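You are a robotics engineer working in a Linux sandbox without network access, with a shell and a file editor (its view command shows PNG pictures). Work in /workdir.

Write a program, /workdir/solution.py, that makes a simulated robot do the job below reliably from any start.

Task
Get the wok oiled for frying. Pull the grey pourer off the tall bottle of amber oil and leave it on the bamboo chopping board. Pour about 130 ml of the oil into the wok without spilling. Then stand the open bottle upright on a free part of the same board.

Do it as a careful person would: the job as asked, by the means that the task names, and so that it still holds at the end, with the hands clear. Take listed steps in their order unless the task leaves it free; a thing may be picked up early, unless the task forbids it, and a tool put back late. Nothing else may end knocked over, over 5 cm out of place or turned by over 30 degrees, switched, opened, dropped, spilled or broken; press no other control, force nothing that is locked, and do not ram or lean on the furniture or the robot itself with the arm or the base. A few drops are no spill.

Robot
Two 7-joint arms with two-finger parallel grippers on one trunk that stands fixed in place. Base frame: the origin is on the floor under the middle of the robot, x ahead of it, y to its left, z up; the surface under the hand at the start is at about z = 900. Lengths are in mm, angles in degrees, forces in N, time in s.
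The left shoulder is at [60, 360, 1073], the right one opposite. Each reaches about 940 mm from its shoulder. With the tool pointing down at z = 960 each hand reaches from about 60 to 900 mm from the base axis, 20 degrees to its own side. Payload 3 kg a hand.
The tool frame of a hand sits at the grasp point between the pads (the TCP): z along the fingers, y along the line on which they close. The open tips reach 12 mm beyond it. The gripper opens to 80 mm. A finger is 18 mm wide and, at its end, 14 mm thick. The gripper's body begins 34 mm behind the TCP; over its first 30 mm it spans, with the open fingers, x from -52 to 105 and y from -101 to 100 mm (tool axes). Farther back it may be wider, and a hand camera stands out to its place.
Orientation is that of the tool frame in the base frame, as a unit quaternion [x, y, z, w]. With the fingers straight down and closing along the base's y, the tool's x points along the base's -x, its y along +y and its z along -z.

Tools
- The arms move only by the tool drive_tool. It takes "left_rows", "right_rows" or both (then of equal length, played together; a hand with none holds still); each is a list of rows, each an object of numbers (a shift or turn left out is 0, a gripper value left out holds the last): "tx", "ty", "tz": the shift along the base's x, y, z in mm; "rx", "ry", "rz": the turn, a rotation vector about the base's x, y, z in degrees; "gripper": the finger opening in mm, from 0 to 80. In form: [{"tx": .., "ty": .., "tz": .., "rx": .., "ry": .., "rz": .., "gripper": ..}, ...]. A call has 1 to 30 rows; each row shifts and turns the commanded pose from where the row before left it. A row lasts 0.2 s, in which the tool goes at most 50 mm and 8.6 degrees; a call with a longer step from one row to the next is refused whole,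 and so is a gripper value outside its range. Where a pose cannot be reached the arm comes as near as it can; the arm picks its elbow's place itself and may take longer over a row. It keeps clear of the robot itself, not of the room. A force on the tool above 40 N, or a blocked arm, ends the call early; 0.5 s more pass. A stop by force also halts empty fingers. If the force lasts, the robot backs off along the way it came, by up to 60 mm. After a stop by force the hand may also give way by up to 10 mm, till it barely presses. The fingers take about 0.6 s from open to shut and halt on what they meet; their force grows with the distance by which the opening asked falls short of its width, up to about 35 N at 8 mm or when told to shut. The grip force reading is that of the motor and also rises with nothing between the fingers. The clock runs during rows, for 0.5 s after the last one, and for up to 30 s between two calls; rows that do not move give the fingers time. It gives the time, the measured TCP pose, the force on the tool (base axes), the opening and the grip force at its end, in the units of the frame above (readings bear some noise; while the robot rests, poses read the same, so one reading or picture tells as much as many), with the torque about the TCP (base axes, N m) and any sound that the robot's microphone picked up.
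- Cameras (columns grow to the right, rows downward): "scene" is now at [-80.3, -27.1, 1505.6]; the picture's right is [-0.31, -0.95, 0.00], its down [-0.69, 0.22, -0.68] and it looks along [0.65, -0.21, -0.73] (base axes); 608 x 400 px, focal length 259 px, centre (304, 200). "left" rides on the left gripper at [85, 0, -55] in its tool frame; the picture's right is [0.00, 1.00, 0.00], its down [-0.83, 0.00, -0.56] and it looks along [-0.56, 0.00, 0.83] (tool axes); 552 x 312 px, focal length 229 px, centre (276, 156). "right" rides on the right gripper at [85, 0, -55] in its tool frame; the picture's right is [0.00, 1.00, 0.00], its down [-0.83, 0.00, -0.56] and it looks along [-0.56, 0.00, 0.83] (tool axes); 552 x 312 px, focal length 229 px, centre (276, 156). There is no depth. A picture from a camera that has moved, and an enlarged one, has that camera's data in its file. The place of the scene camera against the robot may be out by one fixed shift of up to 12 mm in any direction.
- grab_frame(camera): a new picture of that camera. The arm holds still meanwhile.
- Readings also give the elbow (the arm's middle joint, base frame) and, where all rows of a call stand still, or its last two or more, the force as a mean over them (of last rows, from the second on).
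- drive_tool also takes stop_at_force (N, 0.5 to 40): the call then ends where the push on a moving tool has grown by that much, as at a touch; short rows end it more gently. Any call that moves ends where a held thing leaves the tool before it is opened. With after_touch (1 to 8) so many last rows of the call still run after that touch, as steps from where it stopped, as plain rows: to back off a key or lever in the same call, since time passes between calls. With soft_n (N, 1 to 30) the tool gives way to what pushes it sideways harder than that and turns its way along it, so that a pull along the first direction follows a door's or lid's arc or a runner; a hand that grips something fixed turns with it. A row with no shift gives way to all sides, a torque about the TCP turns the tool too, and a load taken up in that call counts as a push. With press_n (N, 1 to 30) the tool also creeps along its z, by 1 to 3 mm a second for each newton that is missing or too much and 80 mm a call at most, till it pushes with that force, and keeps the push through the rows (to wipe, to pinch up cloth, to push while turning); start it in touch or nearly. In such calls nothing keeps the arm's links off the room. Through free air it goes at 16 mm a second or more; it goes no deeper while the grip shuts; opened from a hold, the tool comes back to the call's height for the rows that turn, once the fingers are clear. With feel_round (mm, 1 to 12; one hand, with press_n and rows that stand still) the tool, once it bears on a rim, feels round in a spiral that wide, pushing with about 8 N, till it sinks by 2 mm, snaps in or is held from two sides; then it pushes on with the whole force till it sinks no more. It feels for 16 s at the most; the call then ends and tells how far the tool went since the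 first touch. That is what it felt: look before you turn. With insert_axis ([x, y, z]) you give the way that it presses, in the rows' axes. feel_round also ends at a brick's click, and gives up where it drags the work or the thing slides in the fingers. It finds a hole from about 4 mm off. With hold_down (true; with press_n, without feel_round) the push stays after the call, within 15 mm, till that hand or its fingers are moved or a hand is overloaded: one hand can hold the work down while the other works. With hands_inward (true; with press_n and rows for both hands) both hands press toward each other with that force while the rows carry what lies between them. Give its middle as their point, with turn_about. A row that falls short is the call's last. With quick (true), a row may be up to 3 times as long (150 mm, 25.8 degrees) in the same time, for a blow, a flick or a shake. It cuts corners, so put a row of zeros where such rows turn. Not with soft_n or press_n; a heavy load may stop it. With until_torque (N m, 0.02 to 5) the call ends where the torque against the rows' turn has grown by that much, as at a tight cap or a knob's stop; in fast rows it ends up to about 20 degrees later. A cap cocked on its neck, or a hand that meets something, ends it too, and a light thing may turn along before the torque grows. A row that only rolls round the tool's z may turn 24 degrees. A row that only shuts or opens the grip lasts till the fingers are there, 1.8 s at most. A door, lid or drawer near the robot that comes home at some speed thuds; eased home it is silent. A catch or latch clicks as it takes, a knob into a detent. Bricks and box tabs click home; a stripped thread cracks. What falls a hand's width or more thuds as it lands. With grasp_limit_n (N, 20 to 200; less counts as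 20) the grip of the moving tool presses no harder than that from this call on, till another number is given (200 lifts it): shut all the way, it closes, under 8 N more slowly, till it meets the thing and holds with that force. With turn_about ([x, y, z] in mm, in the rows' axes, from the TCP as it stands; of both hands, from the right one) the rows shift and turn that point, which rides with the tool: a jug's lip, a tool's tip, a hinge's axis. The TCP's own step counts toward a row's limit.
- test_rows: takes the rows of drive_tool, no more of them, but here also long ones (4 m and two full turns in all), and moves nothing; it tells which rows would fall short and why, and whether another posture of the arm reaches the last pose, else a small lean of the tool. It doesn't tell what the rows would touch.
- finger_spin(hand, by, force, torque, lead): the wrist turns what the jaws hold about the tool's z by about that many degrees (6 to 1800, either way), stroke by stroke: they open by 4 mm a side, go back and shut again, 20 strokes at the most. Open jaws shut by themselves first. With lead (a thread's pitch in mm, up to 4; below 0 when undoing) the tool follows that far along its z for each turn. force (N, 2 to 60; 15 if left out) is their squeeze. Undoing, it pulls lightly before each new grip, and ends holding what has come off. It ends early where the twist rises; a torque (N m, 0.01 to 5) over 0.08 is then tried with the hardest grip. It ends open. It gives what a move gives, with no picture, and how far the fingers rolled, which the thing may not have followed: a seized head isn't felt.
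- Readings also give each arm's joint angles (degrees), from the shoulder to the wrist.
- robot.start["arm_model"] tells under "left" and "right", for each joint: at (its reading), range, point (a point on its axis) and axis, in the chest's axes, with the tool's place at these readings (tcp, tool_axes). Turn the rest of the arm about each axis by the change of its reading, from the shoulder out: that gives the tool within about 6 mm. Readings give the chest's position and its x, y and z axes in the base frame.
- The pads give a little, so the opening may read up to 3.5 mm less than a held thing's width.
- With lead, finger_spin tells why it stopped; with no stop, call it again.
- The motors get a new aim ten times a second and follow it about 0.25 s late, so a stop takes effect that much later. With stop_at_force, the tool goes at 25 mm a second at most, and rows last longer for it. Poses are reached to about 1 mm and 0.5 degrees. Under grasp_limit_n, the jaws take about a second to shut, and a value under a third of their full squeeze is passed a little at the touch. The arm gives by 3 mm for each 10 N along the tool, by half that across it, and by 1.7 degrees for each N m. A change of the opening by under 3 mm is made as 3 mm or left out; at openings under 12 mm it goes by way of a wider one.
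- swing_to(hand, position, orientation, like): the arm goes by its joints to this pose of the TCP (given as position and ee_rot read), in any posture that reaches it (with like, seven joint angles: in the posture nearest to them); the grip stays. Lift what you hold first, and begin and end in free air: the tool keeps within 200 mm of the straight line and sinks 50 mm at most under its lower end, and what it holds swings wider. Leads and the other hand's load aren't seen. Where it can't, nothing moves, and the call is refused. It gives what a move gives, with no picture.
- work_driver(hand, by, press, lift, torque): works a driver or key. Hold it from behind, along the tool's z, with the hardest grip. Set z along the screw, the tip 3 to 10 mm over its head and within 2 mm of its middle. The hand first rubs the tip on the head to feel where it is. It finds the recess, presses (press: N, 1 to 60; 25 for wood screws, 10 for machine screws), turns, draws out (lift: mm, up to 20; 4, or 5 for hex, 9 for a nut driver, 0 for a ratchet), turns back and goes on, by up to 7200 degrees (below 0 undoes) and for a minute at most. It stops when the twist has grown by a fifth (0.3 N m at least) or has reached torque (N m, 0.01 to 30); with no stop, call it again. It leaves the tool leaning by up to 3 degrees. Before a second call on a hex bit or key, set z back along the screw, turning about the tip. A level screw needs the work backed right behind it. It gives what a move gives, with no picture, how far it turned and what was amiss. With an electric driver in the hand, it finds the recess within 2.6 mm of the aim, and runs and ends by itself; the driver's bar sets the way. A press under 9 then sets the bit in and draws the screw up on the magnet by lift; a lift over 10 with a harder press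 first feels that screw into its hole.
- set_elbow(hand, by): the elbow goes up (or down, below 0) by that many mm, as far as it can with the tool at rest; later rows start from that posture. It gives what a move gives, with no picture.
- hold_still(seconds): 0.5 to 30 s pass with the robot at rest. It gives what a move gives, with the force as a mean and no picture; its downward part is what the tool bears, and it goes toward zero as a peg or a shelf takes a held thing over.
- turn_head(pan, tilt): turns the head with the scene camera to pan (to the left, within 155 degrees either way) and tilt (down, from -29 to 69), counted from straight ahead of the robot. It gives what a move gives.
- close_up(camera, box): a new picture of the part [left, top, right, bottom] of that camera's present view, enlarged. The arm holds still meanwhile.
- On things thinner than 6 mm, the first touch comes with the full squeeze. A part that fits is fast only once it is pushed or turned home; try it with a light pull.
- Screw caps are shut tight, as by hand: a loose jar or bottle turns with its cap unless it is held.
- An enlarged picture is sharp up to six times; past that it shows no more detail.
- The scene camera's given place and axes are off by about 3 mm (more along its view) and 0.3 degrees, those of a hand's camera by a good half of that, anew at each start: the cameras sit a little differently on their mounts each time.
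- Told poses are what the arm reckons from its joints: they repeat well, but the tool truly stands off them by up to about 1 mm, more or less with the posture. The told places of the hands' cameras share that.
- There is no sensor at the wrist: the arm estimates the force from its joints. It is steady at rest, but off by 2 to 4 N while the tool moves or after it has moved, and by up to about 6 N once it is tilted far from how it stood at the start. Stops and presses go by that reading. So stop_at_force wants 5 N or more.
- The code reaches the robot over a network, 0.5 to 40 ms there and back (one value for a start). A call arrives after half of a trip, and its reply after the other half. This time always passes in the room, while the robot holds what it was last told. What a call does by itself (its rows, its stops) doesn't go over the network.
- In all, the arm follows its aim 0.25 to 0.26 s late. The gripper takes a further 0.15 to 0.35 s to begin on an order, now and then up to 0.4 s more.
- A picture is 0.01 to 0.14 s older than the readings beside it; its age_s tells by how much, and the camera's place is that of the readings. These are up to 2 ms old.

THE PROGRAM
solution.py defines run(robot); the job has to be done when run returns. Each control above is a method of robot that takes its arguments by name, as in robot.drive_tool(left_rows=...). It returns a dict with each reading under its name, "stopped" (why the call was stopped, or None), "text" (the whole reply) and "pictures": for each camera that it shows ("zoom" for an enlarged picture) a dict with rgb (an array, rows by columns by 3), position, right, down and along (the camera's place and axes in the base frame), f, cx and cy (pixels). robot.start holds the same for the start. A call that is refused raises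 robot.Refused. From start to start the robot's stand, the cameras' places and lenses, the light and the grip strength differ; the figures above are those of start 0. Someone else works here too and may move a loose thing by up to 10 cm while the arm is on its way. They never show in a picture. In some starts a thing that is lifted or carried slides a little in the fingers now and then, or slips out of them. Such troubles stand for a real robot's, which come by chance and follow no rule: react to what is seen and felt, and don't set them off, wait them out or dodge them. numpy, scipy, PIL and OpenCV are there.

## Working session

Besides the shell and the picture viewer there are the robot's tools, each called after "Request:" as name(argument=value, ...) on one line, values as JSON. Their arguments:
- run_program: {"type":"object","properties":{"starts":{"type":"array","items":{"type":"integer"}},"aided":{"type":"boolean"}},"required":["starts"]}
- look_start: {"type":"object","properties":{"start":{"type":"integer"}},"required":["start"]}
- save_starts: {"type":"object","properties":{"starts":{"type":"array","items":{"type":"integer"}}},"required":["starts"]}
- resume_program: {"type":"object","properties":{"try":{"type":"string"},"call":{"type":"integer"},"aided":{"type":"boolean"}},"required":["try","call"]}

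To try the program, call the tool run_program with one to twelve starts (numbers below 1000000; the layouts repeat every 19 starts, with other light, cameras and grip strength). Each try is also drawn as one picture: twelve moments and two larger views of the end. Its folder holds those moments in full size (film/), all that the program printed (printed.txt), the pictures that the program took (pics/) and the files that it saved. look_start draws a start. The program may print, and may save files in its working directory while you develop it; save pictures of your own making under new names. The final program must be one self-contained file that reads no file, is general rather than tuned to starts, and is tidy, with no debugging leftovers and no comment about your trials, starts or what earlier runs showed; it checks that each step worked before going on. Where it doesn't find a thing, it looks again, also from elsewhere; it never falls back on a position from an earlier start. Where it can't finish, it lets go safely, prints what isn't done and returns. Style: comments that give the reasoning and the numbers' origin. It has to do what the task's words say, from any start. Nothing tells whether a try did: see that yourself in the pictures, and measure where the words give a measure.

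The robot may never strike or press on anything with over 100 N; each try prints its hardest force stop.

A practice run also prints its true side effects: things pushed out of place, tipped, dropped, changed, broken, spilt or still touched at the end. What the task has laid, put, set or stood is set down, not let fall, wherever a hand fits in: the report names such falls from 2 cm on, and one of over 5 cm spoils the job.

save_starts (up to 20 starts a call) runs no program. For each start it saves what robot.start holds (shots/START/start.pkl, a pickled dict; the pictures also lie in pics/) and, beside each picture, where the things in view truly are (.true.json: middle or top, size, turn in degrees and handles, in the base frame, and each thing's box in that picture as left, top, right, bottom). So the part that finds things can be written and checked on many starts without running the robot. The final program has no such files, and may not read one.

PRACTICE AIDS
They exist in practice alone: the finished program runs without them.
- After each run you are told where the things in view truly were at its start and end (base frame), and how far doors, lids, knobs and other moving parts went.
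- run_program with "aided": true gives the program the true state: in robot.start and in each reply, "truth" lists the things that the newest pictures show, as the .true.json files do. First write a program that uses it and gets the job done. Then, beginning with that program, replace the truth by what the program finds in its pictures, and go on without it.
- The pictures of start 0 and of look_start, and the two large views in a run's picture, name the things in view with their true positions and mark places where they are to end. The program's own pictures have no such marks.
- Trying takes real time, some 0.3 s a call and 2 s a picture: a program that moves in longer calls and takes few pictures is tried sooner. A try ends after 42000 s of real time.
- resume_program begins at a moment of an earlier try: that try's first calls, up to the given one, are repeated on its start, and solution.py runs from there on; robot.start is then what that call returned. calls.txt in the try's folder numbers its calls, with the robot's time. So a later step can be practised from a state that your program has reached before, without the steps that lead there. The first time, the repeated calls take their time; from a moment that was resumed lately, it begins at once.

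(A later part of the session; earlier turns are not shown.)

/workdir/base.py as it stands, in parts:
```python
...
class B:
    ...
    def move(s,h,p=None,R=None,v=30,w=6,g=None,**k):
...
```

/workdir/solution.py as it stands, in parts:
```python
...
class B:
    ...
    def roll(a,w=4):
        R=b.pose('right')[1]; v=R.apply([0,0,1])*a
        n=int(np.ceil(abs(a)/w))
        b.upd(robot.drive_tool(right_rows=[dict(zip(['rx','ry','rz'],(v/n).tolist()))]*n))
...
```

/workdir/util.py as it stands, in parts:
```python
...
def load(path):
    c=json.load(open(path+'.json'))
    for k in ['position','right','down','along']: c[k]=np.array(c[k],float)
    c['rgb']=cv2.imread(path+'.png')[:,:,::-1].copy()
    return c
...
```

View /workdir/pics/a.png

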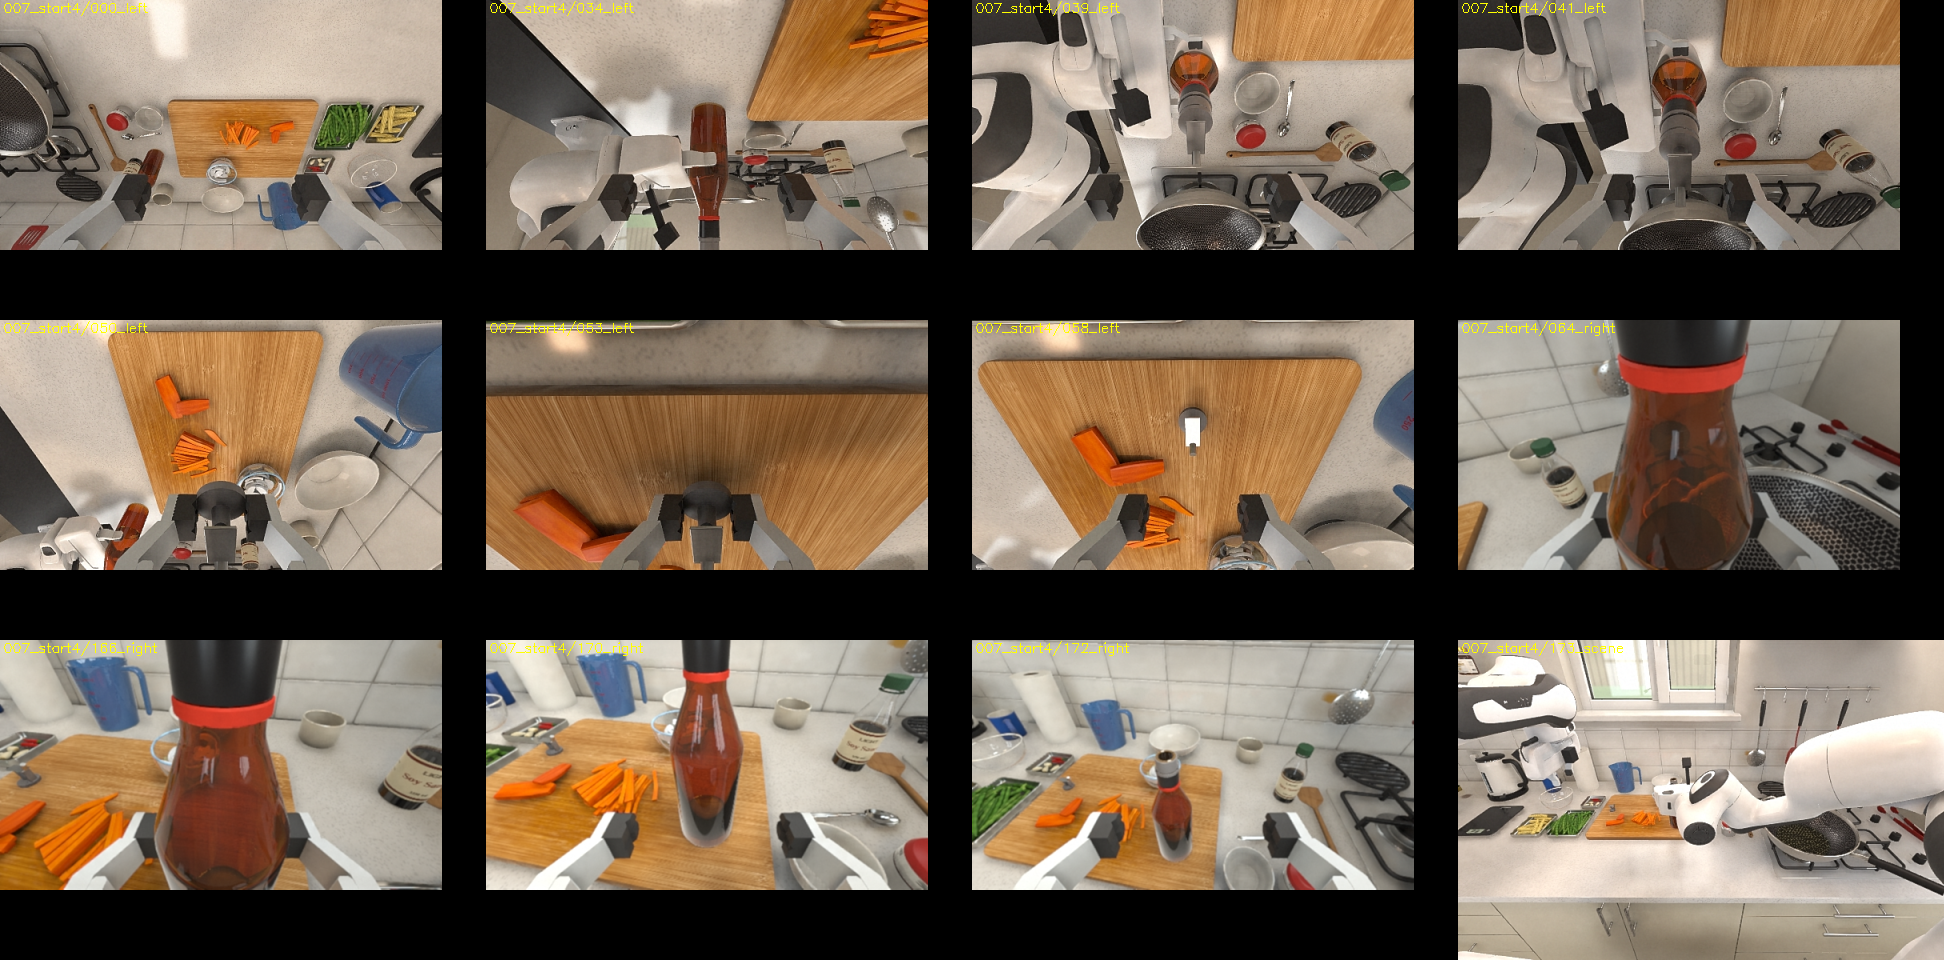

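```bash
cd /workdir; cat > p1_see.py <<'E'
"""Oil the wok: pourer off and onto the board, 130 ml into the wok, bottle onto the board.

The left hand fetches the bottle (the right forearm would graze the wok on that
way) and stands it on the free counter. There the right hand takes it while the
left pulls the pourer off. The right hand pours by rolling its wrist. The amount
is read from the oil level before and after, since the arm's force estimate
jumps by about the weight of 130 ml with every move.

Lengths are in mm, angles in degrees, places in the base frame.
"""
import cv2
import numpy as np
from scipy import ndimage, optimize
from scipy.spatial.transform import Rotation

UP = np.array([0.0, 0.0, 1.0])
COUNTER_Z = 900.0       # as the task gives it; the fine heights are seen or felt
WANTED_ML = 130.0

# Shapes, measured in close-ups. The bottle's heights count from its foot.
BODY_R = 32.0
SHOULDER_H = 122.0      # the straight wall ends here
RING_R, RING_LOW, RING_TOP = 16.0, 180.0, 184.0     # red ring round the neck
SLEEVE_R, SLEEVE_TOP = 15.2, 205.0                  # black sleeve above the ring
MOUTH_H = 226.0
BORE = ((3.0, 29.5), (122.0, 29.5), (172.0, 11.0), (226.0, 10.5))  # height, inner radius
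POURER_R = 14.0         # its grey disc, 6 mm thick, lies 1 mm over the mouth
BOARD_THICK = 18.0
WOK_R, WOK_RIM_H = 160.0, 137.0                     # rim's height over the counter


def unit(v):
    return np.asarray(v, float) / np.linalg.norm(v)


def heading(yaw):
    return np.array([np.cos(np.radians(yaw)), np.sin(np.radians(yaw)), 0.0])


def ramp(x, zero, one):
    """Soft threshold: 0 at `zero`, 1 at `one`."""
    return np.clip((x - zero) / (one - zero), 0.0, 1.0)


# ---------------------------------------------------------------- pictures

class View:
    """A picture with its camera. Colours are scaled so that the counter is white (1, 1, 1)."""

    def __init__(self, picture, white=None):
        self.position, self.right, self.down, self.along = (
            np.array(picture[k], float) for k in ("position", "right", "down", "along"))
        self.f = picture["f"]
        self.centre = np.array([picture["cx"], picture["cy"]], float)
        rgb = np.asarray(picture["rgb"], np.float32) + 1.0
        self.size = np.array(rgb.shape[1::-1])
        self.white = self.pale_colour(rgb) if white is None else white
        self.rgb = rgb / self.white

    @staticmethod
    def pale_colour(rgb):
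        """Counter, tiles and robot are all near white: they give brightness and colour cast."""
        px = rgb[::3, ::3].reshape(-1, 3)
        pale = px[(px.min(1) > 0.7 * px.max(1)) & (px.max(1) < 250) & (px.max(1) > 70)]
        if len(pale) < 100:
            return np.full(3, 170.0, np.float32)
        return np.median(pale[pale.sum(1) >= np.percentile(pale.sum(1), 40)], axis=0)

    def depth(self, points):
        return (np.asarray(points) - self.position) @ self.along

    def project(self, points):
        d = np.asarray(points, float) - self.position
        z = np.maximum(d @ self.along, 1e-3)[..., None]
        return self.centre + self.f * np.stack([d @ self.right, d @ self.down], -1) / z

    def ray(self, pixel):
        u, v = (np.asarray(pixel) - self.centre) / self.f
        return self.along + u * self.right + v * self.down

    def inside(self, pixels, margin=1.0):
        return np.all((pixels > margin) & (pixels < self.size - margin), axis=-1)

    def at(self, pixels):
        """Colours at pixel places (pixel centres lie at .5); black outside the picture."""
        where = [pixels[..., 1] - 0.5, pixels[..., 0] - 0.5]
        return np.stack([ndimage.map_coordinates(self.rgb[..., c], where, order=1)
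                         for c in range(3)], -1)

    def colours(self, points):
        """Colours at points of the room, and which of those points the picture covers."""
        pixels = self.project(points)
        return self.at(pixels), self.inside(pixels)

    def facing(self, place):
        """Level unit vectors at an upright axis: toward the camera, and sideways."""
        toward = (self.position - place) * [1.0, 1.0, 0.0]
        toward /= np.linalg.norm(toward, axis=-1, keepdims=True)
        return toward, np.cross(UP, toward)


def grid(xs, ys, z, cell):
    """Points of a level plane, indexed [x, y]."""
    x, y = np.meshgrid(np.arange(*xs, cell), np.arange(*ys, cell), indexing="ij")
    return np.stack([x, y, np.full(x.shape, z)], -1).astype(float)


def disc(radius):
    n = int(np.ceil(radius))
    return (np.hypot(*np.mgrid[-n:n + 1, -n:n + 1]) <= radius).astype(np.uint8)


def hues(rgb):
    """Red over green, blue over green, and brightness."""
    green = np.maximum(rgb[..., 1], 0.02)
    return rgb[..., 0] / green, rgb[..., 2] / green, rgb.mean(-1)


# ---------------------------------------------------------------- the bottle

def bottle_likeness(view, feet):
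    """0..1 for each foot place: is there an amber shoulder under a black sleeve?

    The wall below the shoulder mirrors the counter from steep views, so it counts little.
    """
    toward, side = view.facing(feet)

    def share(test, spots):
        points = np.stack([feet + h * UP + r * (np.cos(a) * toward + np.sin(a) * side)
                           for h, r, a in spots], -2)
        rgb, seen = view.colours(points)
        return (test(*hues(rgb)) * seen).sum(-1) / np.maximum(seen.sum(-1), len(spots) / 3)

    def amber(red, blue, light):    # glass: red/green about 2; carrots are brighter, wood paler
        return ramp(red, 1.45, 1.7) * ramp(light, 0.62, 0.52) * ramp(blue, 1.05, 0.9)

    def black(red, blue, light):
        return ramp(light, 0.5, 0.33) * ramp(red, 1.9, 1.5)

    fan = (-0.9, -0.45, 0.0, 0.45, 0.9)
    rings = ((126, 30), (138, 26), (150, 22), (162, 18), (172, 15))
    shoulder = share(amber, [(h, r, a) for h, r in rings for a in fan])
    beside = share(amber, [(h, r + 9, a) for h, r in rings for a in (-1.57, 1.57)])
    wall = share(amber, [(h, BODY_R, a) for h in (40, 70, 100) for a in fan])
    sleeve = share(black, [(h, SLEEVE_R, a) for h in (190, 195, 200) for a in fan[1:4]])
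    return (0.8 * shoulder + 0.2 * wall) * (0.3 + 0.7 * sleeve) * (1.0 - 0.7 * beside)


def find_bottle(view, surface_z, near=None, within=160.0):
    """Rough place of the standing bottle's foot, or None."""
    if near is None:
        feet = grid((330, 1080), (-500, 700), surface_z, 6.0)
    else:
        feet = grid(near[0] + np.array([-within, within]), near[1] + np.array([-within, within]),
                    surface_z, 4.0)
    feet = feet.reshape(-1, 3)
    score = bottle_likeness(view, feet)
    if score.max() < 0.42:
        return None
    top = feet[np.argmax(score)]
    return feet[(score > 0.9 * score.max()) & (np.linalg.norm(feet - top, axis=1) < 40)].mean(0)


def neck_outline(view, ring, axis):
    """Points on the neck's edges for a ring whose top has its middle at `ring`.

    Returns the points, a point a step outward of each, and the colour weights
    under which the picture gets brighter over that step.
    """
    to_camera = view.position - ring
    level = to_camera - (to_camera @ axis) * axis
    toward = unit(level)
    side = np.cross(axis, toward)
    grey, red, not_red = [0.33, 0.33, 0.33], [1.0, 0.0, 0.0], [-0.5, 1.0, 0.0]
    rows = []
    for sign in (-1, 1):
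        for radius, heights, weights in ((SLEEVE_R, np.linspace(3, 18, 8), grey),
                                         (RING_R, (-2.8, -2.0, -1.2), not_red)):
            c = min(radius / np.linalg.norm(level), 0.95)   # where the sight line grazes
            out = c * toward + sign * np.sqrt(1 - c * c) * side
            rows += [(ring + h * axis + radius * out, out, weights) for h in heights]
    for a in np.linspace(-0.85, 0.85, 13):
        out = np.cos(a) * toward + np.sin(a) * side
        rows.append((ring + SLEEVE_R * out, -axis, red))
    points, steps, weights = (np.array(column, float) for column in zip(*rows))
    return points, points + steps, weights


def ring_blobs(view):
    """First guesses of the ring's middle, one for each bright red patch, from its known width."""
    red, blue, _ = hues(cv2.GaussianBlur(view.rgb, (0, 0), 1.0))
    excess = view.rgb[..., 0] - 2.0 * view.rgb[..., 1]
    guesses = []
    for least in (0.1, 0.2):    # bright amber can pass the lower threshold, a shaded ring fail the upper
        count, labels, stats, _ = cv2.connectedComponentsWithStats(
            ((cv2.GaussianBlur(excess, (0, 0), 1.0) > least) & (red > 2.3)).astype(np.uint8))
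        for k in sorted(range(1, count), key=lambda k: -stats[k, cv2.CC_STAT_AREA])[:4]:
            rows, cols = np.nonzero(labels == k)
            left, right = cols.min(), cols.max()
            if right - left >= 10:
                ends = [unit(view.ray((c + 0.5, rows[cols == c].mean() + 0.5))) for c in (left, right)]
                half = np.linalg.norm(ends[0] - ends[1]) / 2
                guesses.append(view.position + unit(ends[0] + ends[1]) * (RING_R - 0.3) / half)
    return guesses


def fit_ring(view, guess, axis):
    """Pull the neck's outline onto the picture's edges. Returns the ring and the share that fits."""
    ring, share = np.array(guess, float), 0.0
    for search in (4.0, 2.5, 1.5):      # mm to each side of the outline
        if view.depth(ring) < 20 or np.linalg.norm(np.cross(view.position - ring, axis)) < 22:
            return ring, 0.0
        scale = view.f / view.depth(ring)
        points, outward, weights = neck_outline(view, ring, axis)
        pixels = view.project(points)
        normals = view.project(outward) - pixels
        normals /= np.linalg.norm(normals, axis=1, keepdims=True)
        offsets = np.arange(-search * scale - 2, search * scale + 2, 0.25)
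        lines = pixels[:, None] + offsets[None, :, None] * normals[:, None]
        profile = np.einsum("nkc,nc->nk", view.at(lines), weights)
        slope = ndimage.gaussian_filter1d(profile, 5.0, axis=1, order=1, mode="nearest")
        use = view.inside(lines).all(1) & (slope.max(1) > 0.004)
        if use.sum() < 14:
            return ring, 0.0
        found = pixels + offsets[slope.argmax(1)][:, None] * normals

        def misfit(middle):
            now = view.project(neck_outline(view, middle, axis)[0])
            return ((now - found) * normals).sum(1)[use] / scale

        ring = optimize.least_squares(misfit, ring, loss="cauchy", f_scale=0.25, max_nfev=15).x
        share = (np.abs(misfit(ring)) < 0.3 + 0.5 / scale).sum() / view.inside(pixels, 6).sum()
    return ring, share


def find_ring(view, expected, within, axis=UP):
    """Middle of the red ring's top, to about a millimetre, or None."""
    best, best_share = None, 0.6
    for guess in [expected] + [g for g in ring_blobs(view) if np.linalg.norm(g - expected) < 3 * within]:
        ring, share = fit_ring(view, guess, axis)
        if share <= best_share or np.linalg.norm(ring - expected) > within:
            continue
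        toward = unit(np.cross(np.cross(axis, view.position - ring), axis))
        fan = Rotation.from_rotvec(np.outer(np.linspace(-0.7, 0.7, 9), axis)).apply(toward)
        red = np.median(hues(view.colours(ring - 2 * axis + RING_R * fan)[0])[0])
        sleeve = np.median(hues(view.colours(ring + 3 * axis + SLEEVE_R * fan)[0])[2])
        if red > 2.0 and sleeve < 0.45:
            best, best_share = ring, share
    return best


def level_profile(view, foot):
    """For each height on the bottle's near wall, how much it looks like the oil's edge.

    Seen from a little above, the oil's surface is olive brown and the oil under it
    deep red, so red/green steps up at the edge. Reflections run upright, and drop
    out in the median over the arc.
    """
    toward, side = view.facing(foot)
    heights = np.arange(2.0, SHOULDER_H, 0.25)
    angles = np.linspace(-0.9, 0.9, 61)
    wall = (BODY_R - 1) * (np.outer(np.cos(angles), toward) + np.outer(np.sin(angles), side))
    rgb, seen = view.colours(foot + wall[None] + heights[:, None, None] * UP)
    red = np.log(np.maximum(hues(ndimage.gaussian_filter(rgb, (0, 1, 0)))[0], 0.1))
    glass = seen & (red > 0.2)      # a finger in front is grey
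    band = 12                       # 3 mm
    mean = ndimage.uniform_filter1d(red, band, axis=0)
    step = np.roll(mean, band // 2 + 1, axis=0) - np.roll(mean, -band // 2 - 1, axis=0)
    clear = ndimage.minimum_filter1d(glass, 2 * band + 5, axis=0, mode="constant")
    score = [np.median(s[c]) if c.sum() >= 12 else 0.0 for s, c in zip(step, clear)]
    return heights, ndimage.gaussian_filter1d(np.array(score), 2.0)


def find_level(view, foot):
    """Height of the oil over the bottle's foot, or None where no edge stands out."""
    heights, score = level_profile(view, foot)
    best = np.argmax(score)
    rival = score[np.abs(heights - heights[best]) > 5].max()
    return heights[best] if score[best] > max(0.04, 1.5 * rival) else None


# ---------------------------------------------------------------- wok, board and counter

def find_wok(view, counter_z, near=None):
    """Middle of the wok's rim, or None.

    In the rim's plane the dark inside fills a disc of the rim's size from any viewpoint,
    with the pale hob around it. The white arm may hide part of both without shifting the fit.
    """
    cell = 5.0
    points = grid((200, 1100), (-800, 300), counter_z + WOK_RIM_H, cell)
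    rgb, seen = view.colours(points)
    red, _, light = hues(cv2.GaussianBlur(rgb, (0, 0), 1.0))
    dark = (ramp(light, 0.75, 0.55) * (red < 1.5) * seen).astype(np.float32)
    outer = disc((WOK_R + 25) / cell).astype(np.float32)
    radius = np.hypot(*(np.indices(outer.shape) - outer.shape[0] // 2)) * cell
    inner = (radius < WOK_R - 8).astype(np.float32)
    around = outer - inner
    score = cv2.filter2D(dark, -1, inner / inner.sum() - around / around.sum(),
                         borderType=cv2.BORDER_CONSTANT)
    if near is not None:
        score[np.linalg.norm(points[..., :2] - near[:2], axis=-1) > 150] = 0
    best = np.unravel_index(np.argmax(score), score.shape)
    return points[best] if score[best] > 0.3 else None


class Board:
    """The chopping board seen from above: its corners and how much room each spot has."""
    CELL = 3.0

    def __init__(self, points, wood, corners):
        self.points, self.corners = points, corners
        self.middle = corners.mean(0)
        self.z = points[0, 0, 2]
        self.room = cv2.distanceTransform(wood, cv2.DIST_L2, 5) * self.CELL

    def room_at(self, place):
        index = np.round((place[:2] - self.points[0, 0, :2]) / self.CELL).astype(int)
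        return self.room[tuple(np.clip(index, 0, np.array(self.room.shape) - 1))]

    def free_spots(self, least, enough, near, away_from=None):
        """Spots with room, best first: up to `enough` room counts most, then nearness."""
        score = np.minimum(self.room, enough) - 0.1 * np.linalg.norm(self.points[..., :2] - near[:2], axis=-1)
        score[self.room < least] = -np.inf
        if away_from is not None:   # half the gripper's width and the pourer, with a margin
            score[np.linalg.norm(self.points[..., :2] - away_from[:2], axis=-1) < 150] = -np.inf
        spots = []
        while np.isfinite(score.max()) and len(spots) < 8:
            spots.append(self.points[np.unravel_index(np.argmax(score), score.shape)])
            score[np.linalg.norm(self.points - spots[-1], axis=-1) < 35] = -np.inf
        return spots


def find_board(view, counter_z):
    """The largest patch of bamboo colour in the board's plane, if it has a board's shape."""
    points = grid((300, 1150), (-300, 900), counter_z + BOARD_THICK, Board.CELL)
    rgb, seen = view.colours(points)
    red, blue, light = hues(cv2.GaussianBlur(rgb, (0, 0), 1.0))
    brown = seen & (red > 1.15) & (red < 2.0) & (blue < 0.82) & (light > 0.25)
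    count, labels, stats, _ = cv2.connectedComponentsWithStats(
        cv2.morphologyEx(brown.astype(np.uint8), cv2.MORPH_OPEN, disc(4)))
    if count < 2:
        return None
    patch = labels == 1 + np.argmax(stats[1:, cv2.CC_STAT_AREA])
    box = cv2.minAreaRect(points[patch][:, :2].astype(np.float32))
    if min(box[1]) < 250 or patch.sum() * Board.CELL ** 2 < 0.55 * np.prod(box[1]):
        return None
    # Carrots are a quarter redder than the wood under the same light.
    wood = ndimage.binary_dilation(patch, disc(2)) & brown & (red < 1.17 * np.median(red[patch]))
    return Board(points, wood.astype(np.uint8), cv2.boxPoints(box).astype(float))


def free_counter(view, counter_z, wish):
    """The spot nearest to `wish` with bare counter for 55 mm around, or None."""
    cell = 3.0
    points = grid((wish[0] - 130, wish[0] + 130), (wish[1] - 160, wish[1] + 260), counter_z, cell)
    rgb, seen = view.colours(points)
    red, blue, light = hues(cv2.GaussianBlur(rgb, (0, 0), 1.2))
    # Things have colour, are dark or have sharp rims; sun and shade fade in more gently.
    sharp = ndimage.gaussian_gradient_magnitude(np.log(np.maximum(light, 0.05)), 1.0) > 0.06
    bare = seen & (np.abs(red - 1) < 0.15) & (np.abs(blue - 1) < 0.18) & (light > 0.5) & ~sharp
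    room = cv2.distanceTransform(np.pad(bare, 1).astype(np.uint8), cv2.DIST_L2, 5)[1:-1, 1:-1] * cell
    spots = points[room >= 55]
    return spots[np.argmin(np.linalg.norm(spots[:, :2] - wish[:2], axis=1))] if len(spots) else None
E
cat > t_see.py <<'E'
import pickle,json,glob,time,sys
from p1_see import *
np.set_printoptions(precision=1,suppress=True,linewidth=200)
def truth(s):
    T={}
    for c in ['scene','left','right']:
        for t in json.load(open(f'shots/{s}/pics/000_{c}.true.json'))['things']: T[t['name']]=np.array(t['centre'])
    return T
def e(a,b): return None if a is None else (a[:2]-b[:2]).round().astype(int).tolist()
if __name__=='__main__':
  for s in range(19):
    d=pickle.load(open(f'shots/{s}/start.pkl','rb')); T=truth(s); V={c:View(p) for c,p in d['pictures'].items()}
    t=time.time(); bo=[e(find_bottle(V[c],900),T['oil bottle']) for c in ['scene','left','right']]; t=time.time()-t
    wk=[e(find_wok(V[c],900),T['wok']+[70,33,0]) for c in ['scene','right']]
    B=[find_board(V[c],900) for c in ['scene','left']]
    bd=T['bamboo chopping board']
    print(s,'bottle',bo,round(t,1),'wok',wk,'board',[b and e(b.middle,bd) for b in B],[b and e(b.free_spots(45,70,bd+[-120,-200,0])[0],bd) for b in B],'st',[e(free_counter(V[c],900,bd+[-235,-200,0]),bd) for c in ['scene','left']])
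E
python3 t_see.py
```

```text
0 bottle [[22, 10], [0, -6], [-17, -10]] 0.7 wok [[-10, 18], [-10, 13]] board [[4, 16], [-4, -4]] [[-108, -149], [-102, -164]] st [[-236, -201], [-236, -201]]
1 bottle [[23, 8], [2, -1], [3, 1]] 0.7 wok [[-10, 18], [-15, 13]] board [[6, 15], [0, -3]] [[-106, -153], [-100, -159]] st [[-236, -201], [-221, -246]]
2 bottle [[27, 2], [-1, 0], [0, 2]] 0.7 wok [[-5, 8], [-20, 18]] board [[6, 0], [-4, 0]] [[-105, -165], [-105, -159]] st [[-236, -201], [-236, -201]]
3 bottle [[23, -2], [-2, -6], [5, 4]] 0.7 wok [[-5, 8], [-20, 23]] board [[6, 0], [-2, 0]] [[-103, -163], [-100, -157]] st [[-236, -201], None]
4 bottle [[21, -6], [-66, 40], [0, 0]] 0.6 wok [[-10, 3], [-10, 8]] board [[3, -2], [-3, 2]] [[-108, -164], [-105, -158]] st [[-236, -201], [-236, -201]]
5 bottle [[23, -4], [-1, -6], [-42, -25]] 0.7 wok [[0, 3], [-15, 13]] board [[3, -3], [-6, -3]] [[-106, -168], [-106, -162]] st [[-236, -201], [-236, -201]]
6 bottle [[26, 0], [3, -4], [0, 5]] 0.7 wok [[-5, 8], [-30, 28]] board [[8, -2], [-3, -3]] [[-102, -165], [-105, -162]] st [[-236, -201], [-236, -201]]
7 bottle [[11, 10], [-1, -2], [5, 4]] 0.7 wok [[-10, 23], [-25, 23]] board [[-4, 11], [-3, 0]] [[-112, -154], [-100, -160]] st [[-236, -201], None]
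8 bottle [[21, 0], [-109, 59], [6, 0]] 0.7 wok [[-10, 8], [-20, 13]] board [[3, 6], [-5, 0]] [[-105, -155], [-108, -161]] st [[-236, -201], [-236, -201]]
9 bottle [[11, -4], [2, 2], [2, -1]] 0.7 wok [[-15, 8], [-25, 18]] board [[-1, 0], [-6, 0]] [[-109, -165], [-103, -159]] st [[-236, -201], [-236, -201]]
10 bottle [[7, -2], [3, 2], None] 0.7 wok [[-10, 8], [-15, 8]] board [[-6, -2], [0, 3]] [[-114, -165], [-99, -156]] st [[-236, -201], [-236, -201]]
11 bottle [[5, 1], [-1, -2], [2, 4]] 0.7 wok [[-20, 13], [-25, 23]] board [[-12, -1], [-4, -3]] [[-118, -163], [-103, -160]] st [[-236, -201], [-236, -201]]
12 bottle [[26, 8], [2, -1], [5, 5]] 0.7 wok [[-5, 13], [-10, 13]] board [[8, 9], [-2, 3]] [[-100, -156], [-100, -156]] st [[-236, -201], None]
13 bottle [[21, 5], [-6, 2], [-62, -35]] 0.7 wok [[-5, 13], [-15, 13]] board [[6, 6], [-6, 3]] [[-105, -159], [-108, -156]] st [[-236, -201], [-236, -201]]
14 bottle [[-1, 4], [2, 1], [0, 0]] 0.6 wok [[-20, 18], [50, 23]] board [[-12, 4], [-1, -1]] [[-121, -157], [-97, -160]] st [[-236, -201], None]
15 bottle [[18, 8], [-64, 36], [0, -1]] 0.7 wok [[-5, 18], [-25, 23]] board [[3, 12], [-4, 0]] [[-108, -153], [-105, -159]] st [[-236, -201], [-236, -201]]
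16 bottle [[4, 8], [8, -5], [2, 4]] 0.7 wok [[-15, 18], [-15, 18]] board [[-8, 6], [-1, -1]] [[-112, -154], [-100, -160]] st [[-236, -201], [-236, -201]]
17 bottle [[23, -2], [2, -2], [8, -2]] 0.7 wok [[0, 8], [-15, 13]] board [[1, 0], [-3, -1]] [[-106, -163], [-103, -160]] st [[-236, -201], [-236, -201]]
18 bottle [[23, 10], [-4, 4], [2, 4]] 0.7 wok [[-5, 18], [-5, 13]] board [[6, 16], [-7, 2]] [[-106, -151], [-106, -157]] st [[-236, -201], [-236, -201]]
```

```bash
cd /workdir; ls; cat p1_see.py
```

```text
base.py
cstat.py
kin.py
mont.py
overview.py
p1_see.py
pics
runs
sheet.py
shots
solution.py
start0
t_see.py
util.py
"""Oil the wok: pourer off and onto the board, 130 ml into the wok, bottle onto the board.

The left hand fetches the bottle (the right forearm would graze the wok on that
way) and stands it on the free counter. There the right hand takes it while the
left pulls the pourer off. The right hand pours by rolling its wrist. The amount
is read from the oil level before and after, since the arm's force estimate
jumps by about the weight of 130 ml with every move.

Lengths are in mm, angles in degrees, places in the base frame.
"""
import cv2
import numpy as np
from scipy import ndimage, optimize
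from scipy.spatial.transform import Rotation

UP = np.array([0.0, 0.0, 1.0])
COUNTER_Z = 900.0       # as the task gives it; the fine heights are seen or felt
WANTED_ML = 130.0

# Shapes, measured in close-ups. The bottle's heights count from its foot.
BODY_R = 32.0
SHOULDER_H = 122.0      # the straight wall ends here
RING_R, RING_LOW, RING_TOP = 16.0, 180.0, 184.0     # red ring round the neck
SLEEVE_R, SLEEVE_TOP = 15.2, 205.0                  # black sleeve above the ring
MOUTH_H = 226.0
BORE = ((3.0, 29.5), (122.0, 29.5), (172.0, 11.0), (226.0, 10.5))  # height, inner radius
POURER_R = 14.0         # its grey disc, 6 mm thick, lies 1 mm over the mouth
BOARD_THICK = 18.0
WOK_R, WOK_RIM_H = 160.0, 137.0                     # rim's height over the counter


def unit(v):
    return np.asarray(v, float) / np.linalg.norm(v)


def heading(yaw):
    return np.array([np.cos(np.radians(yaw)), np.sin(np.radians(yaw)), 0.0])


def ramp(x, zero, one):
    """Soft threshold: 0 at `zero`, 1 at `one`."""
    return np.clip((x - zero) / (one - zero), 0.0, 1.0)


# ---------------------------------------------------------------- pictures

class View:
    """A picture with its camera. Colours are scaled so that the counter is white (1, 1, 1)."""

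    def __init__(self, picture, white=None):
        self.position, self.right, self.down, self.along = (
            np.array(picture[k], float) for k in ("position", "right", "down", "along"))
        self.f = picture["f"]
        self.centre = np.array([picture["cx"], picture["cy"]], float)
        rgb = np.asarray(picture["rgb"], np.float32) + 1.0
        self.size = np.array(rgb.shape[1::-1])
        self.white = self.pale_colour(rgb) if white is None else white
        self.rgb = rgb / self.white

    @staticmethod
    def pale_colour(rgb):
        """Counter, tiles and robot are all near white: they give brightness and colour cast."""
        px = rgb[::3, ::3].reshape(-1, 3)
        pale = px[(px.min(1) > 0.7 * px.max(1)) & (px.max(1) < 250) & (px.max(1) > 70)]
        if len(pale) < 100:
            return np.full(3, 170.0, np.float32)
        return np.median(pale[pale.sum(1) >= np.percentile(pale.sum(1), 40)], axis=0)

    def depth(self, points):
        return (np.asarray(points) - self.position) @ self.along

    def project(self, points):
        d = np.asarray(points, float) - self.position
        z = np.maximum(d @ self.along, 1e-3)[..., None]
        return self.centre + self.f * np.stack([d @ self.right, d @ self.down], -1) / z

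    def ray(self, pixel):
        u, v = (np.asarray(pixel) - self.centre) / self.f
        return self.along + u * self.right + v * self.down

    def inside(self, pixels, margin=1.0):
        return np.all((pixels > margin) & (pixels < self.size - margin), axis=-1)

    def at(self, pixels):
        """Colours at pixel places (pixel centres lie at .5); black outside the picture."""
        where = [pixels[..., 1] - 0.5, pixels[..., 0] - 0.5]
        return np.stack([ndimage.map_coordinates(self.rgb[..., c], where, order=1)
                         for c in range(3)], -1)

    def colours(self, points):
        """Colours at points of the room, and which of those points the picture covers."""
        pixels = self.project(points)
        return self.at(pixels), self.inside(pixels)

    def facing(self, place):
        """Level unit vectors at an upright axis: toward the camera, and sideways."""
        toward = (self.position - place) * [1.0, 1.0, 0.0]
        toward /= np.linalg.norm(toward, axis=-1, keepdims=True)
        return toward, np.cross(UP, toward)


def grid(xs, ys, z, cell):
    """Points of a level plane, indexed [x, y]."""
    x, y = np.meshgrid(np.arange(*xs, cell), np.arange(*ys, cell), indexing="ij")
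    return np.stack([x, y, np.full(x.shape, z)], -1).astype(float)


def disc(radius):
    n = int(np.ceil(radius))
    return (np.hypot(*np.mgrid[-n:n + 1, -n:n + 1]) <= radius).astype(np.uint8)


def hues(rgb):
    """Red over green, blue over green, and brightness."""
    green = np.maximum(rgb[..., 1], 0.02)
    return rgb[..., 0] / green, rgb[..., 2] / green, rgb.mean(-1)


# ---------------------------------------------------------------- the bottle

def bottle_likeness(view, feet):
    """0..1 for each foot place: is there an amber shoulder under a black sleeve?

    The wall below the shoulder mirrors the counter from steep views, so it counts little.
    """
    toward, side = view.facing(feet)

    def share(test, spots):
        points = np.stack([feet + h * UP + r * (np.cos(a) * toward + np.sin(a) * side)
                           for h, r, a in spots], -2)
        rgb, seen = view.colours(points)
        return (test(*hues(rgb)) * seen).sum(-1) / np.maximum(seen.sum(-1), len(spots) / 3)

    def amber(red, blue, light):    # glass: red/green about 2; carrots are brighter, wood paler
        return ramp(red, 1.45, 1.7) * ramp(light, 0.62, 0.52) * ramp(blue, 1.05, 0.9)

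    def black(red, blue, light):
        return ramp(light, 0.5, 0.33) * ramp(red, 1.9, 1.5)

    fan = (-0.9, -0.45, 0.0, 0.45, 0.9)
    rings = ((126, 30), (138, 26), (150, 22), (162, 18), (172, 15))
    shoulder = share(amber, [(h, r, a) for h, r in rings for a in fan])
    beside = share(amber, [(h, r + 9, a) for h, r in rings for a in (-1.57, 1.57)])
    wall = share(amber, [(h, BODY_R, a) for h in (40, 70, 100) for a in fan])
    sleeve = share(black, [(h, SLEEVE_R, a) for h in (190, 195, 200) for a in fan[1:4]])
    return (0.8 * shoulder + 0.2 * wall) * (0.3 + 0.7 * sleeve) * (1.0 - 0.7 * beside)


def find_bottle(view, surface_z, near=None, within=160.0):
    """Rough place of the standing bottle's foot, or None."""
    if near is None:
        feet = grid((330, 1080), (-500, 700), surface_z, 6.0)
    else:
        feet = grid(near[0] + np.array([-within, within]), near[1] + np.array([-within, within]),
                    surface_z, 4.0)
    feet = feet.reshape(-1, 3)
    score = bottle_likeness(view, feet)
    if score.max() < 0.42:
        return None
    top = feet[np.argmax(score)]
    return feet[(score > 0.9 * score.max()) & (np.linalg.norm(feet - top, axis=1) < 40)].mean(0)


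def neck_outline(view, ring, axis):
    """Points on the neck's edges for a ring whose top has its middle at `ring`.

    Returns the points, a point a step outward of each, and the colour weights
    under which the picture gets brighter over that step.
    """
    to_camera = view.position - ring
    level = to_camera - (to_camera @ axis) * axis
    toward = unit(level)
    side = np.cross(axis, toward)
    grey, red, not_red = [0.33, 0.33, 0.33], [1.0, 0.0, 0.0], [-0.5, 1.0, 0.0]
    rows = []
    for sign in (-1, 1):
        for radius, heights, weights in ((SLEEVE_R, np.linspace(3, 18, 8), grey),
                                         (RING_R, (-2.8, -2.0, -1.2), not_red)):
            c = min(radius / np.linalg.norm(level), 0.95)   # where the sight line grazes
            out = c * toward + sign * np.sqrt(1 - c * c) * side
            rows += [(ring + h * axis + radius * out, out, weights) for h in heights]
    for a in np.linspace(-0.85, 0.85, 13):
        out = np.cos(a) * toward + np.sin(a) * side
        rows.append((ring + SLEEVE_R * out, -axis, red))
    points, steps, weights = (np.array(column, float) for column in zip(*rows))
    return points, points + steps, weights


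def ring_blobs(view):
    """First guesses of the ring's middle, one for each bright red patch, from its known width."""
    red, blue, _ = hues(cv2.GaussianBlur(view.rgb, (0, 0), 1.0))
    excess = view.rgb[..., 0] - 2.0 * view.rgb[..., 1]
    guesses = []
    for least in (0.1, 0.2):    # bright amber can pass the lower threshold, a shaded ring fail the upper
        count, labels, stats, _ = cv2.connectedComponentsWithStats(
            ((cv2.GaussianBlur(excess, (0, 0), 1.0) > least) & (red > 2.3)).astype(np.uint8))
        for k in sorted(range(1, count), key=lambda k: -stats[k, cv2.CC_STAT_AREA])[:4]:
            rows, cols = np.nonzero(labels == k)
            left, right = cols.min(), cols.max()
            if right - left >= 10:
                ends = [unit(view.ray((c + 0.5, rows[cols == c].mean() + 0.5))) for c in (left, right)]
                half = np.linalg.norm(ends[0] - ends[1]) / 2
                guesses.append(view.position + unit(ends[0] + ends[1]) * (RING_R - 0.3) / half)
    return guesses


def fit_ring(view, guess, axis):
    """Pull the neck's outline onto the picture's edges. Returns the ring and the share that fits."""
    ring, share = np.array(guess, float), 0.0
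    for search in (4.0, 2.5, 1.5):      # mm to each side of the outline
        if view.depth(ring) < 20 or np.linalg.norm(np.cross(view.position - ring, axis)) < 22:
            return ring, 0.0
        scale = view.f / view.depth(ring)
        points, outward, weights = neck_outline(view, ring, axis)
        pixels = view.project(points)
        normals = view.project(outward) - pixels
        normals /= np.linalg.norm(normals, axis=1, keepdims=True)
        offsets = np.arange(-search * scale - 2, search * scale + 2, 0.25)
        lines = pixels[:, None] + offsets[None, :, None] * normals[:, None]
        profile = np.einsum("nkc,nc->nk", view.at(lines), weights)
        slope = ndimage.gaussian_filter1d(profile, 5.0, axis=1, order=1, mode="nearest")
        use = view.inside(lines).all(1) & (slope.max(1) > 0.004)
        if use.sum() < 14:
            return ring, 0.0
        found = pixels + offsets[slope.argmax(1)][:, None] * normals

        def misfit(middle):
            now = view.project(neck_outline(view, middle, axis)[0])
            return ((now - found) * normals).sum(1)[use] / scale

        ring = optimize.least_squares(misfit, ring, loss="cauchy", f_scale=0.25, max_nfev=15).x
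        share = (np.abs(misfit(ring)) < 0.3 + 0.5 / scale).sum() / view.inside(pixels, 6).sum()
    return ring, share


def find_ring(view, expected, within, axis=UP):
    """Middle of the red ring's top, to about a millimetre, or None."""
    best, best_share = None, 0.6
    for guess in [expected] + [g for g in ring_blobs(view) if np.linalg.norm(g - expected) < 3 * within]:
        ring, share = fit_ring(view, guess, axis)
        if share <= best_share or np.linalg.norm(ring - expected) > within:
            continue
        toward = unit(np.cross(np.cross(axis, view.position - ring), axis))
        fan = Rotation.from_rotvec(np.outer(np.linspace(-0.7, 0.7, 9), axis)).apply(toward)
        red = np.median(hues(view.colours(ring - 2 * axis + RING_R * fan)[0])[0])
        sleeve = np.median(hues(view.colours(ring + 3 * axis + SLEEVE_R * fan)[0])[2])
        if red > 2.0 and sleeve < 0.45:
            best, best_share = ring, share
    return best


def level_profile(view, foot):
    """For each height on the bottle's near wall, how much it looks like the oil's edge.

    Seen from a little above, the oil's surface is olive brown and the oil under it
    deep red, so red/green steps up at the edge. Reflections run upright, and drop
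    out in the median over the arc.
    """
    toward, side = view.facing(foot)
    heights = np.arange(2.0, SHOULDER_H, 0.25)
    angles = np.linspace(-0.9, 0.9, 61)
    wall = (BODY_R - 1) * (np.outer(np.cos(angles), toward) + np.outer(np.sin(angles), side))
    rgb, seen = view.colours(foot + wall[None] + heights[:, None, None] * UP)
    red = np.log(np.maximum(hues(ndimage.gaussian_filter(rgb, (0, 1, 0)))[0], 0.1))
    glass = seen & (red > 0.2)      # a finger in front is grey
    band = 12                       # 3 mm
    mean = ndimage.uniform_filter1d(red, band, axis=0)
    step = np.roll(mean, band // 2 + 1, axis=0) - np.roll(mean, -band // 2 - 1, axis=0)
    clear = ndimage.minimum_filter1d(glass, 2 * band + 5, axis=0, mode="constant")
    score = [np.median(s[c]) if c.sum() >= 12 else 0.0 for s, c in zip(step, clear)]
    return heights, ndimage.gaussian_filter1d(np.array(score), 2.0)


def find_level(view, foot):
    """Height of the oil over the bottle's foot, or None where no edge stands out."""
    heights, score = level_profile(view, foot)
    best = np.argmax(score)
    rival = score[np.abs(heights - heights[best]) > 5].max()
    return heights[best] if score[best] > max(0.04, 1.5 * rival) else None


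# ---------------------------------------------------------------- wok, board and counter

def find_wok(view, counter_z, near=None):
    """Middle of the wok's rim, or None.

    In the rim's plane the dark inside fills a disc of the rim's size from any viewpoint,
    with the pale hob around it. The white arm may hide part of both without shifting the fit.
    """
    cell = 5.0
    points = grid((200, 1100), (-800, 300), counter_z + WOK_RIM_H, cell)
    rgb, seen = view.colours(points)
    red, _, light = hues(cv2.GaussianBlur(rgb, (0, 0), 1.0))
    dark = (ramp(light, 0.75, 0.55) * (red < 1.5) * seen).astype(np.float32)
    outer = disc((WOK_R + 25) / cell).astype(np.float32)
    radius = np.hypot(*(np.indices(outer.shape) - outer.shape[0] // 2)) * cell
    inner = (radius < WOK_R - 8).astype(np.float32)
    around = outer - inner
    score = cv2.filter2D(dark, -1, inner / inner.sum() - around / around.sum(),
                         borderType=cv2.BORDER_CONSTANT)
    if near is not None:
        score[np.linalg.norm(points[..., :2] - near[:2], axis=-1) > 150] = 0
    best = np.unravel_index(np.argmax(score), score.shape)
    return points[best] if score[best] > 0.3 else None


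class Board:
    """The chopping board seen from above: its corners and how much room each spot has."""
    CELL = 3.0

    def __init__(self, points, wood, corners):
        self.points, self.corners = points, corners
        self.middle = corners.mean(0)
        self.z = points[0, 0, 2]
        self.room = cv2.distanceTransform(wood, cv2.DIST_L2, 5) * self.CELL

    def room_at(self, place):
        index = np.round((place[:2] - self.points[0, 0, :2]) / self.CELL).astype(int)
        return self.room[tuple(np.clip(index, 0, np.array(self.room.shape) - 1))]

    def free_spots(self, least, enough, near, away_from=None):
        """Spots with room, best first: up to `enough` room counts most, then nearness."""
        score = np.minimum(self.room, enough) - 0.1 * np.linalg.norm(self.points[..., :2] - near[:2], axis=-1)
        score[self.room < least] = -np.inf
        if away_from is not None:   # half the gripper's width and the pourer, with a margin
            score[np.linalg.norm(self.points[..., :2] - away_from[:2], axis=-1) < 150] = -np.inf
        spots = []
        while np.isfinite(score.max()) and len(spots) < 8:
            spots.append(self.points[np.unravel_index(np.argmax(score), score.shape)])
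            score[np.linalg.norm(self.points - spots[-1], axis=-1) < 35] = -np.inf
        return spots


def find_board(view, counter_z):
    """The largest patch of bamboo colour in the board's plane, if it has a board's shape."""
    points = grid((300, 1150), (-300, 900), counter_z + BOARD_THICK, Board.CELL)
    rgb, seen = view.colours(points)
    red, blue, light = hues(cv2.GaussianBlur(rgb, (0, 0), 1.0))
    brown = seen & (red > 1.15) & (red < 2.0) & (blue < 0.82) & (light > 0.25)
    count, labels, stats, _ = cv2.connectedComponentsWithStats(
        cv2.morphologyEx(brown.astype(np.uint8), cv2.MORPH_OPEN, disc(4)))
    if count < 2:
        return None
    patch = labels == 1 + np.argmax(stats[1:, cv2.CC_STAT_AREA])
    box = cv2.minAreaRect(points[patch][:, :2].astype(np.float32))
    if min(box[1]) < 250 or patch.sum() * Board.CELL ** 2 < 0.55 * np.prod(box[1]):
        return None
    # Carrots are a quarter redder than the wood under the same light.
    wood = ndimage.binary_dilation(patch, disc(2)) & brown & (red < 1.17 * np.median(red[patch]))
    return Board(points, wood.astype(np.uint8), cv2.boxPoints(box).astype(float))


def free_counter(view, counter_z, wish):
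    """The spot nearest to `wish` with bare counter for 55 mm around, or None."""
    cell = 3.0
    points = grid((wish[0] - 130, wish[0] + 130), (wish[1] - 160, wish[1] + 260), counter_z, cell)
    rgb, seen = view.colours(points)
    red, blue, light = hues(cv2.GaussianBlur(rgb, (0, 0), 1.2))
    # Things have colour, are dark or have sharp rims; sun and shade fade in more gently.
    sharp = ndimage.gaussian_gradient_magnitude(np.log(np.maximum(light, 0.05)), 1.0) > 0.06
    bare = seen & (np.abs(red - 1) < 0.15) & (np.abs(blue - 1) < 0.18) & (light > 0.5) & ~sharp
    room = cv2.distanceTransform(np.pad(bare, 1).astype(np.uint8), cv2.DIST_L2, 5)[1:-1, 1:-1] * cell
    spots = points[room >= 55]
    return spots[np.argmin(np.linalg.norm(spots[:, :2] - wish[:2], axis=1))] if len(spots) else None
```

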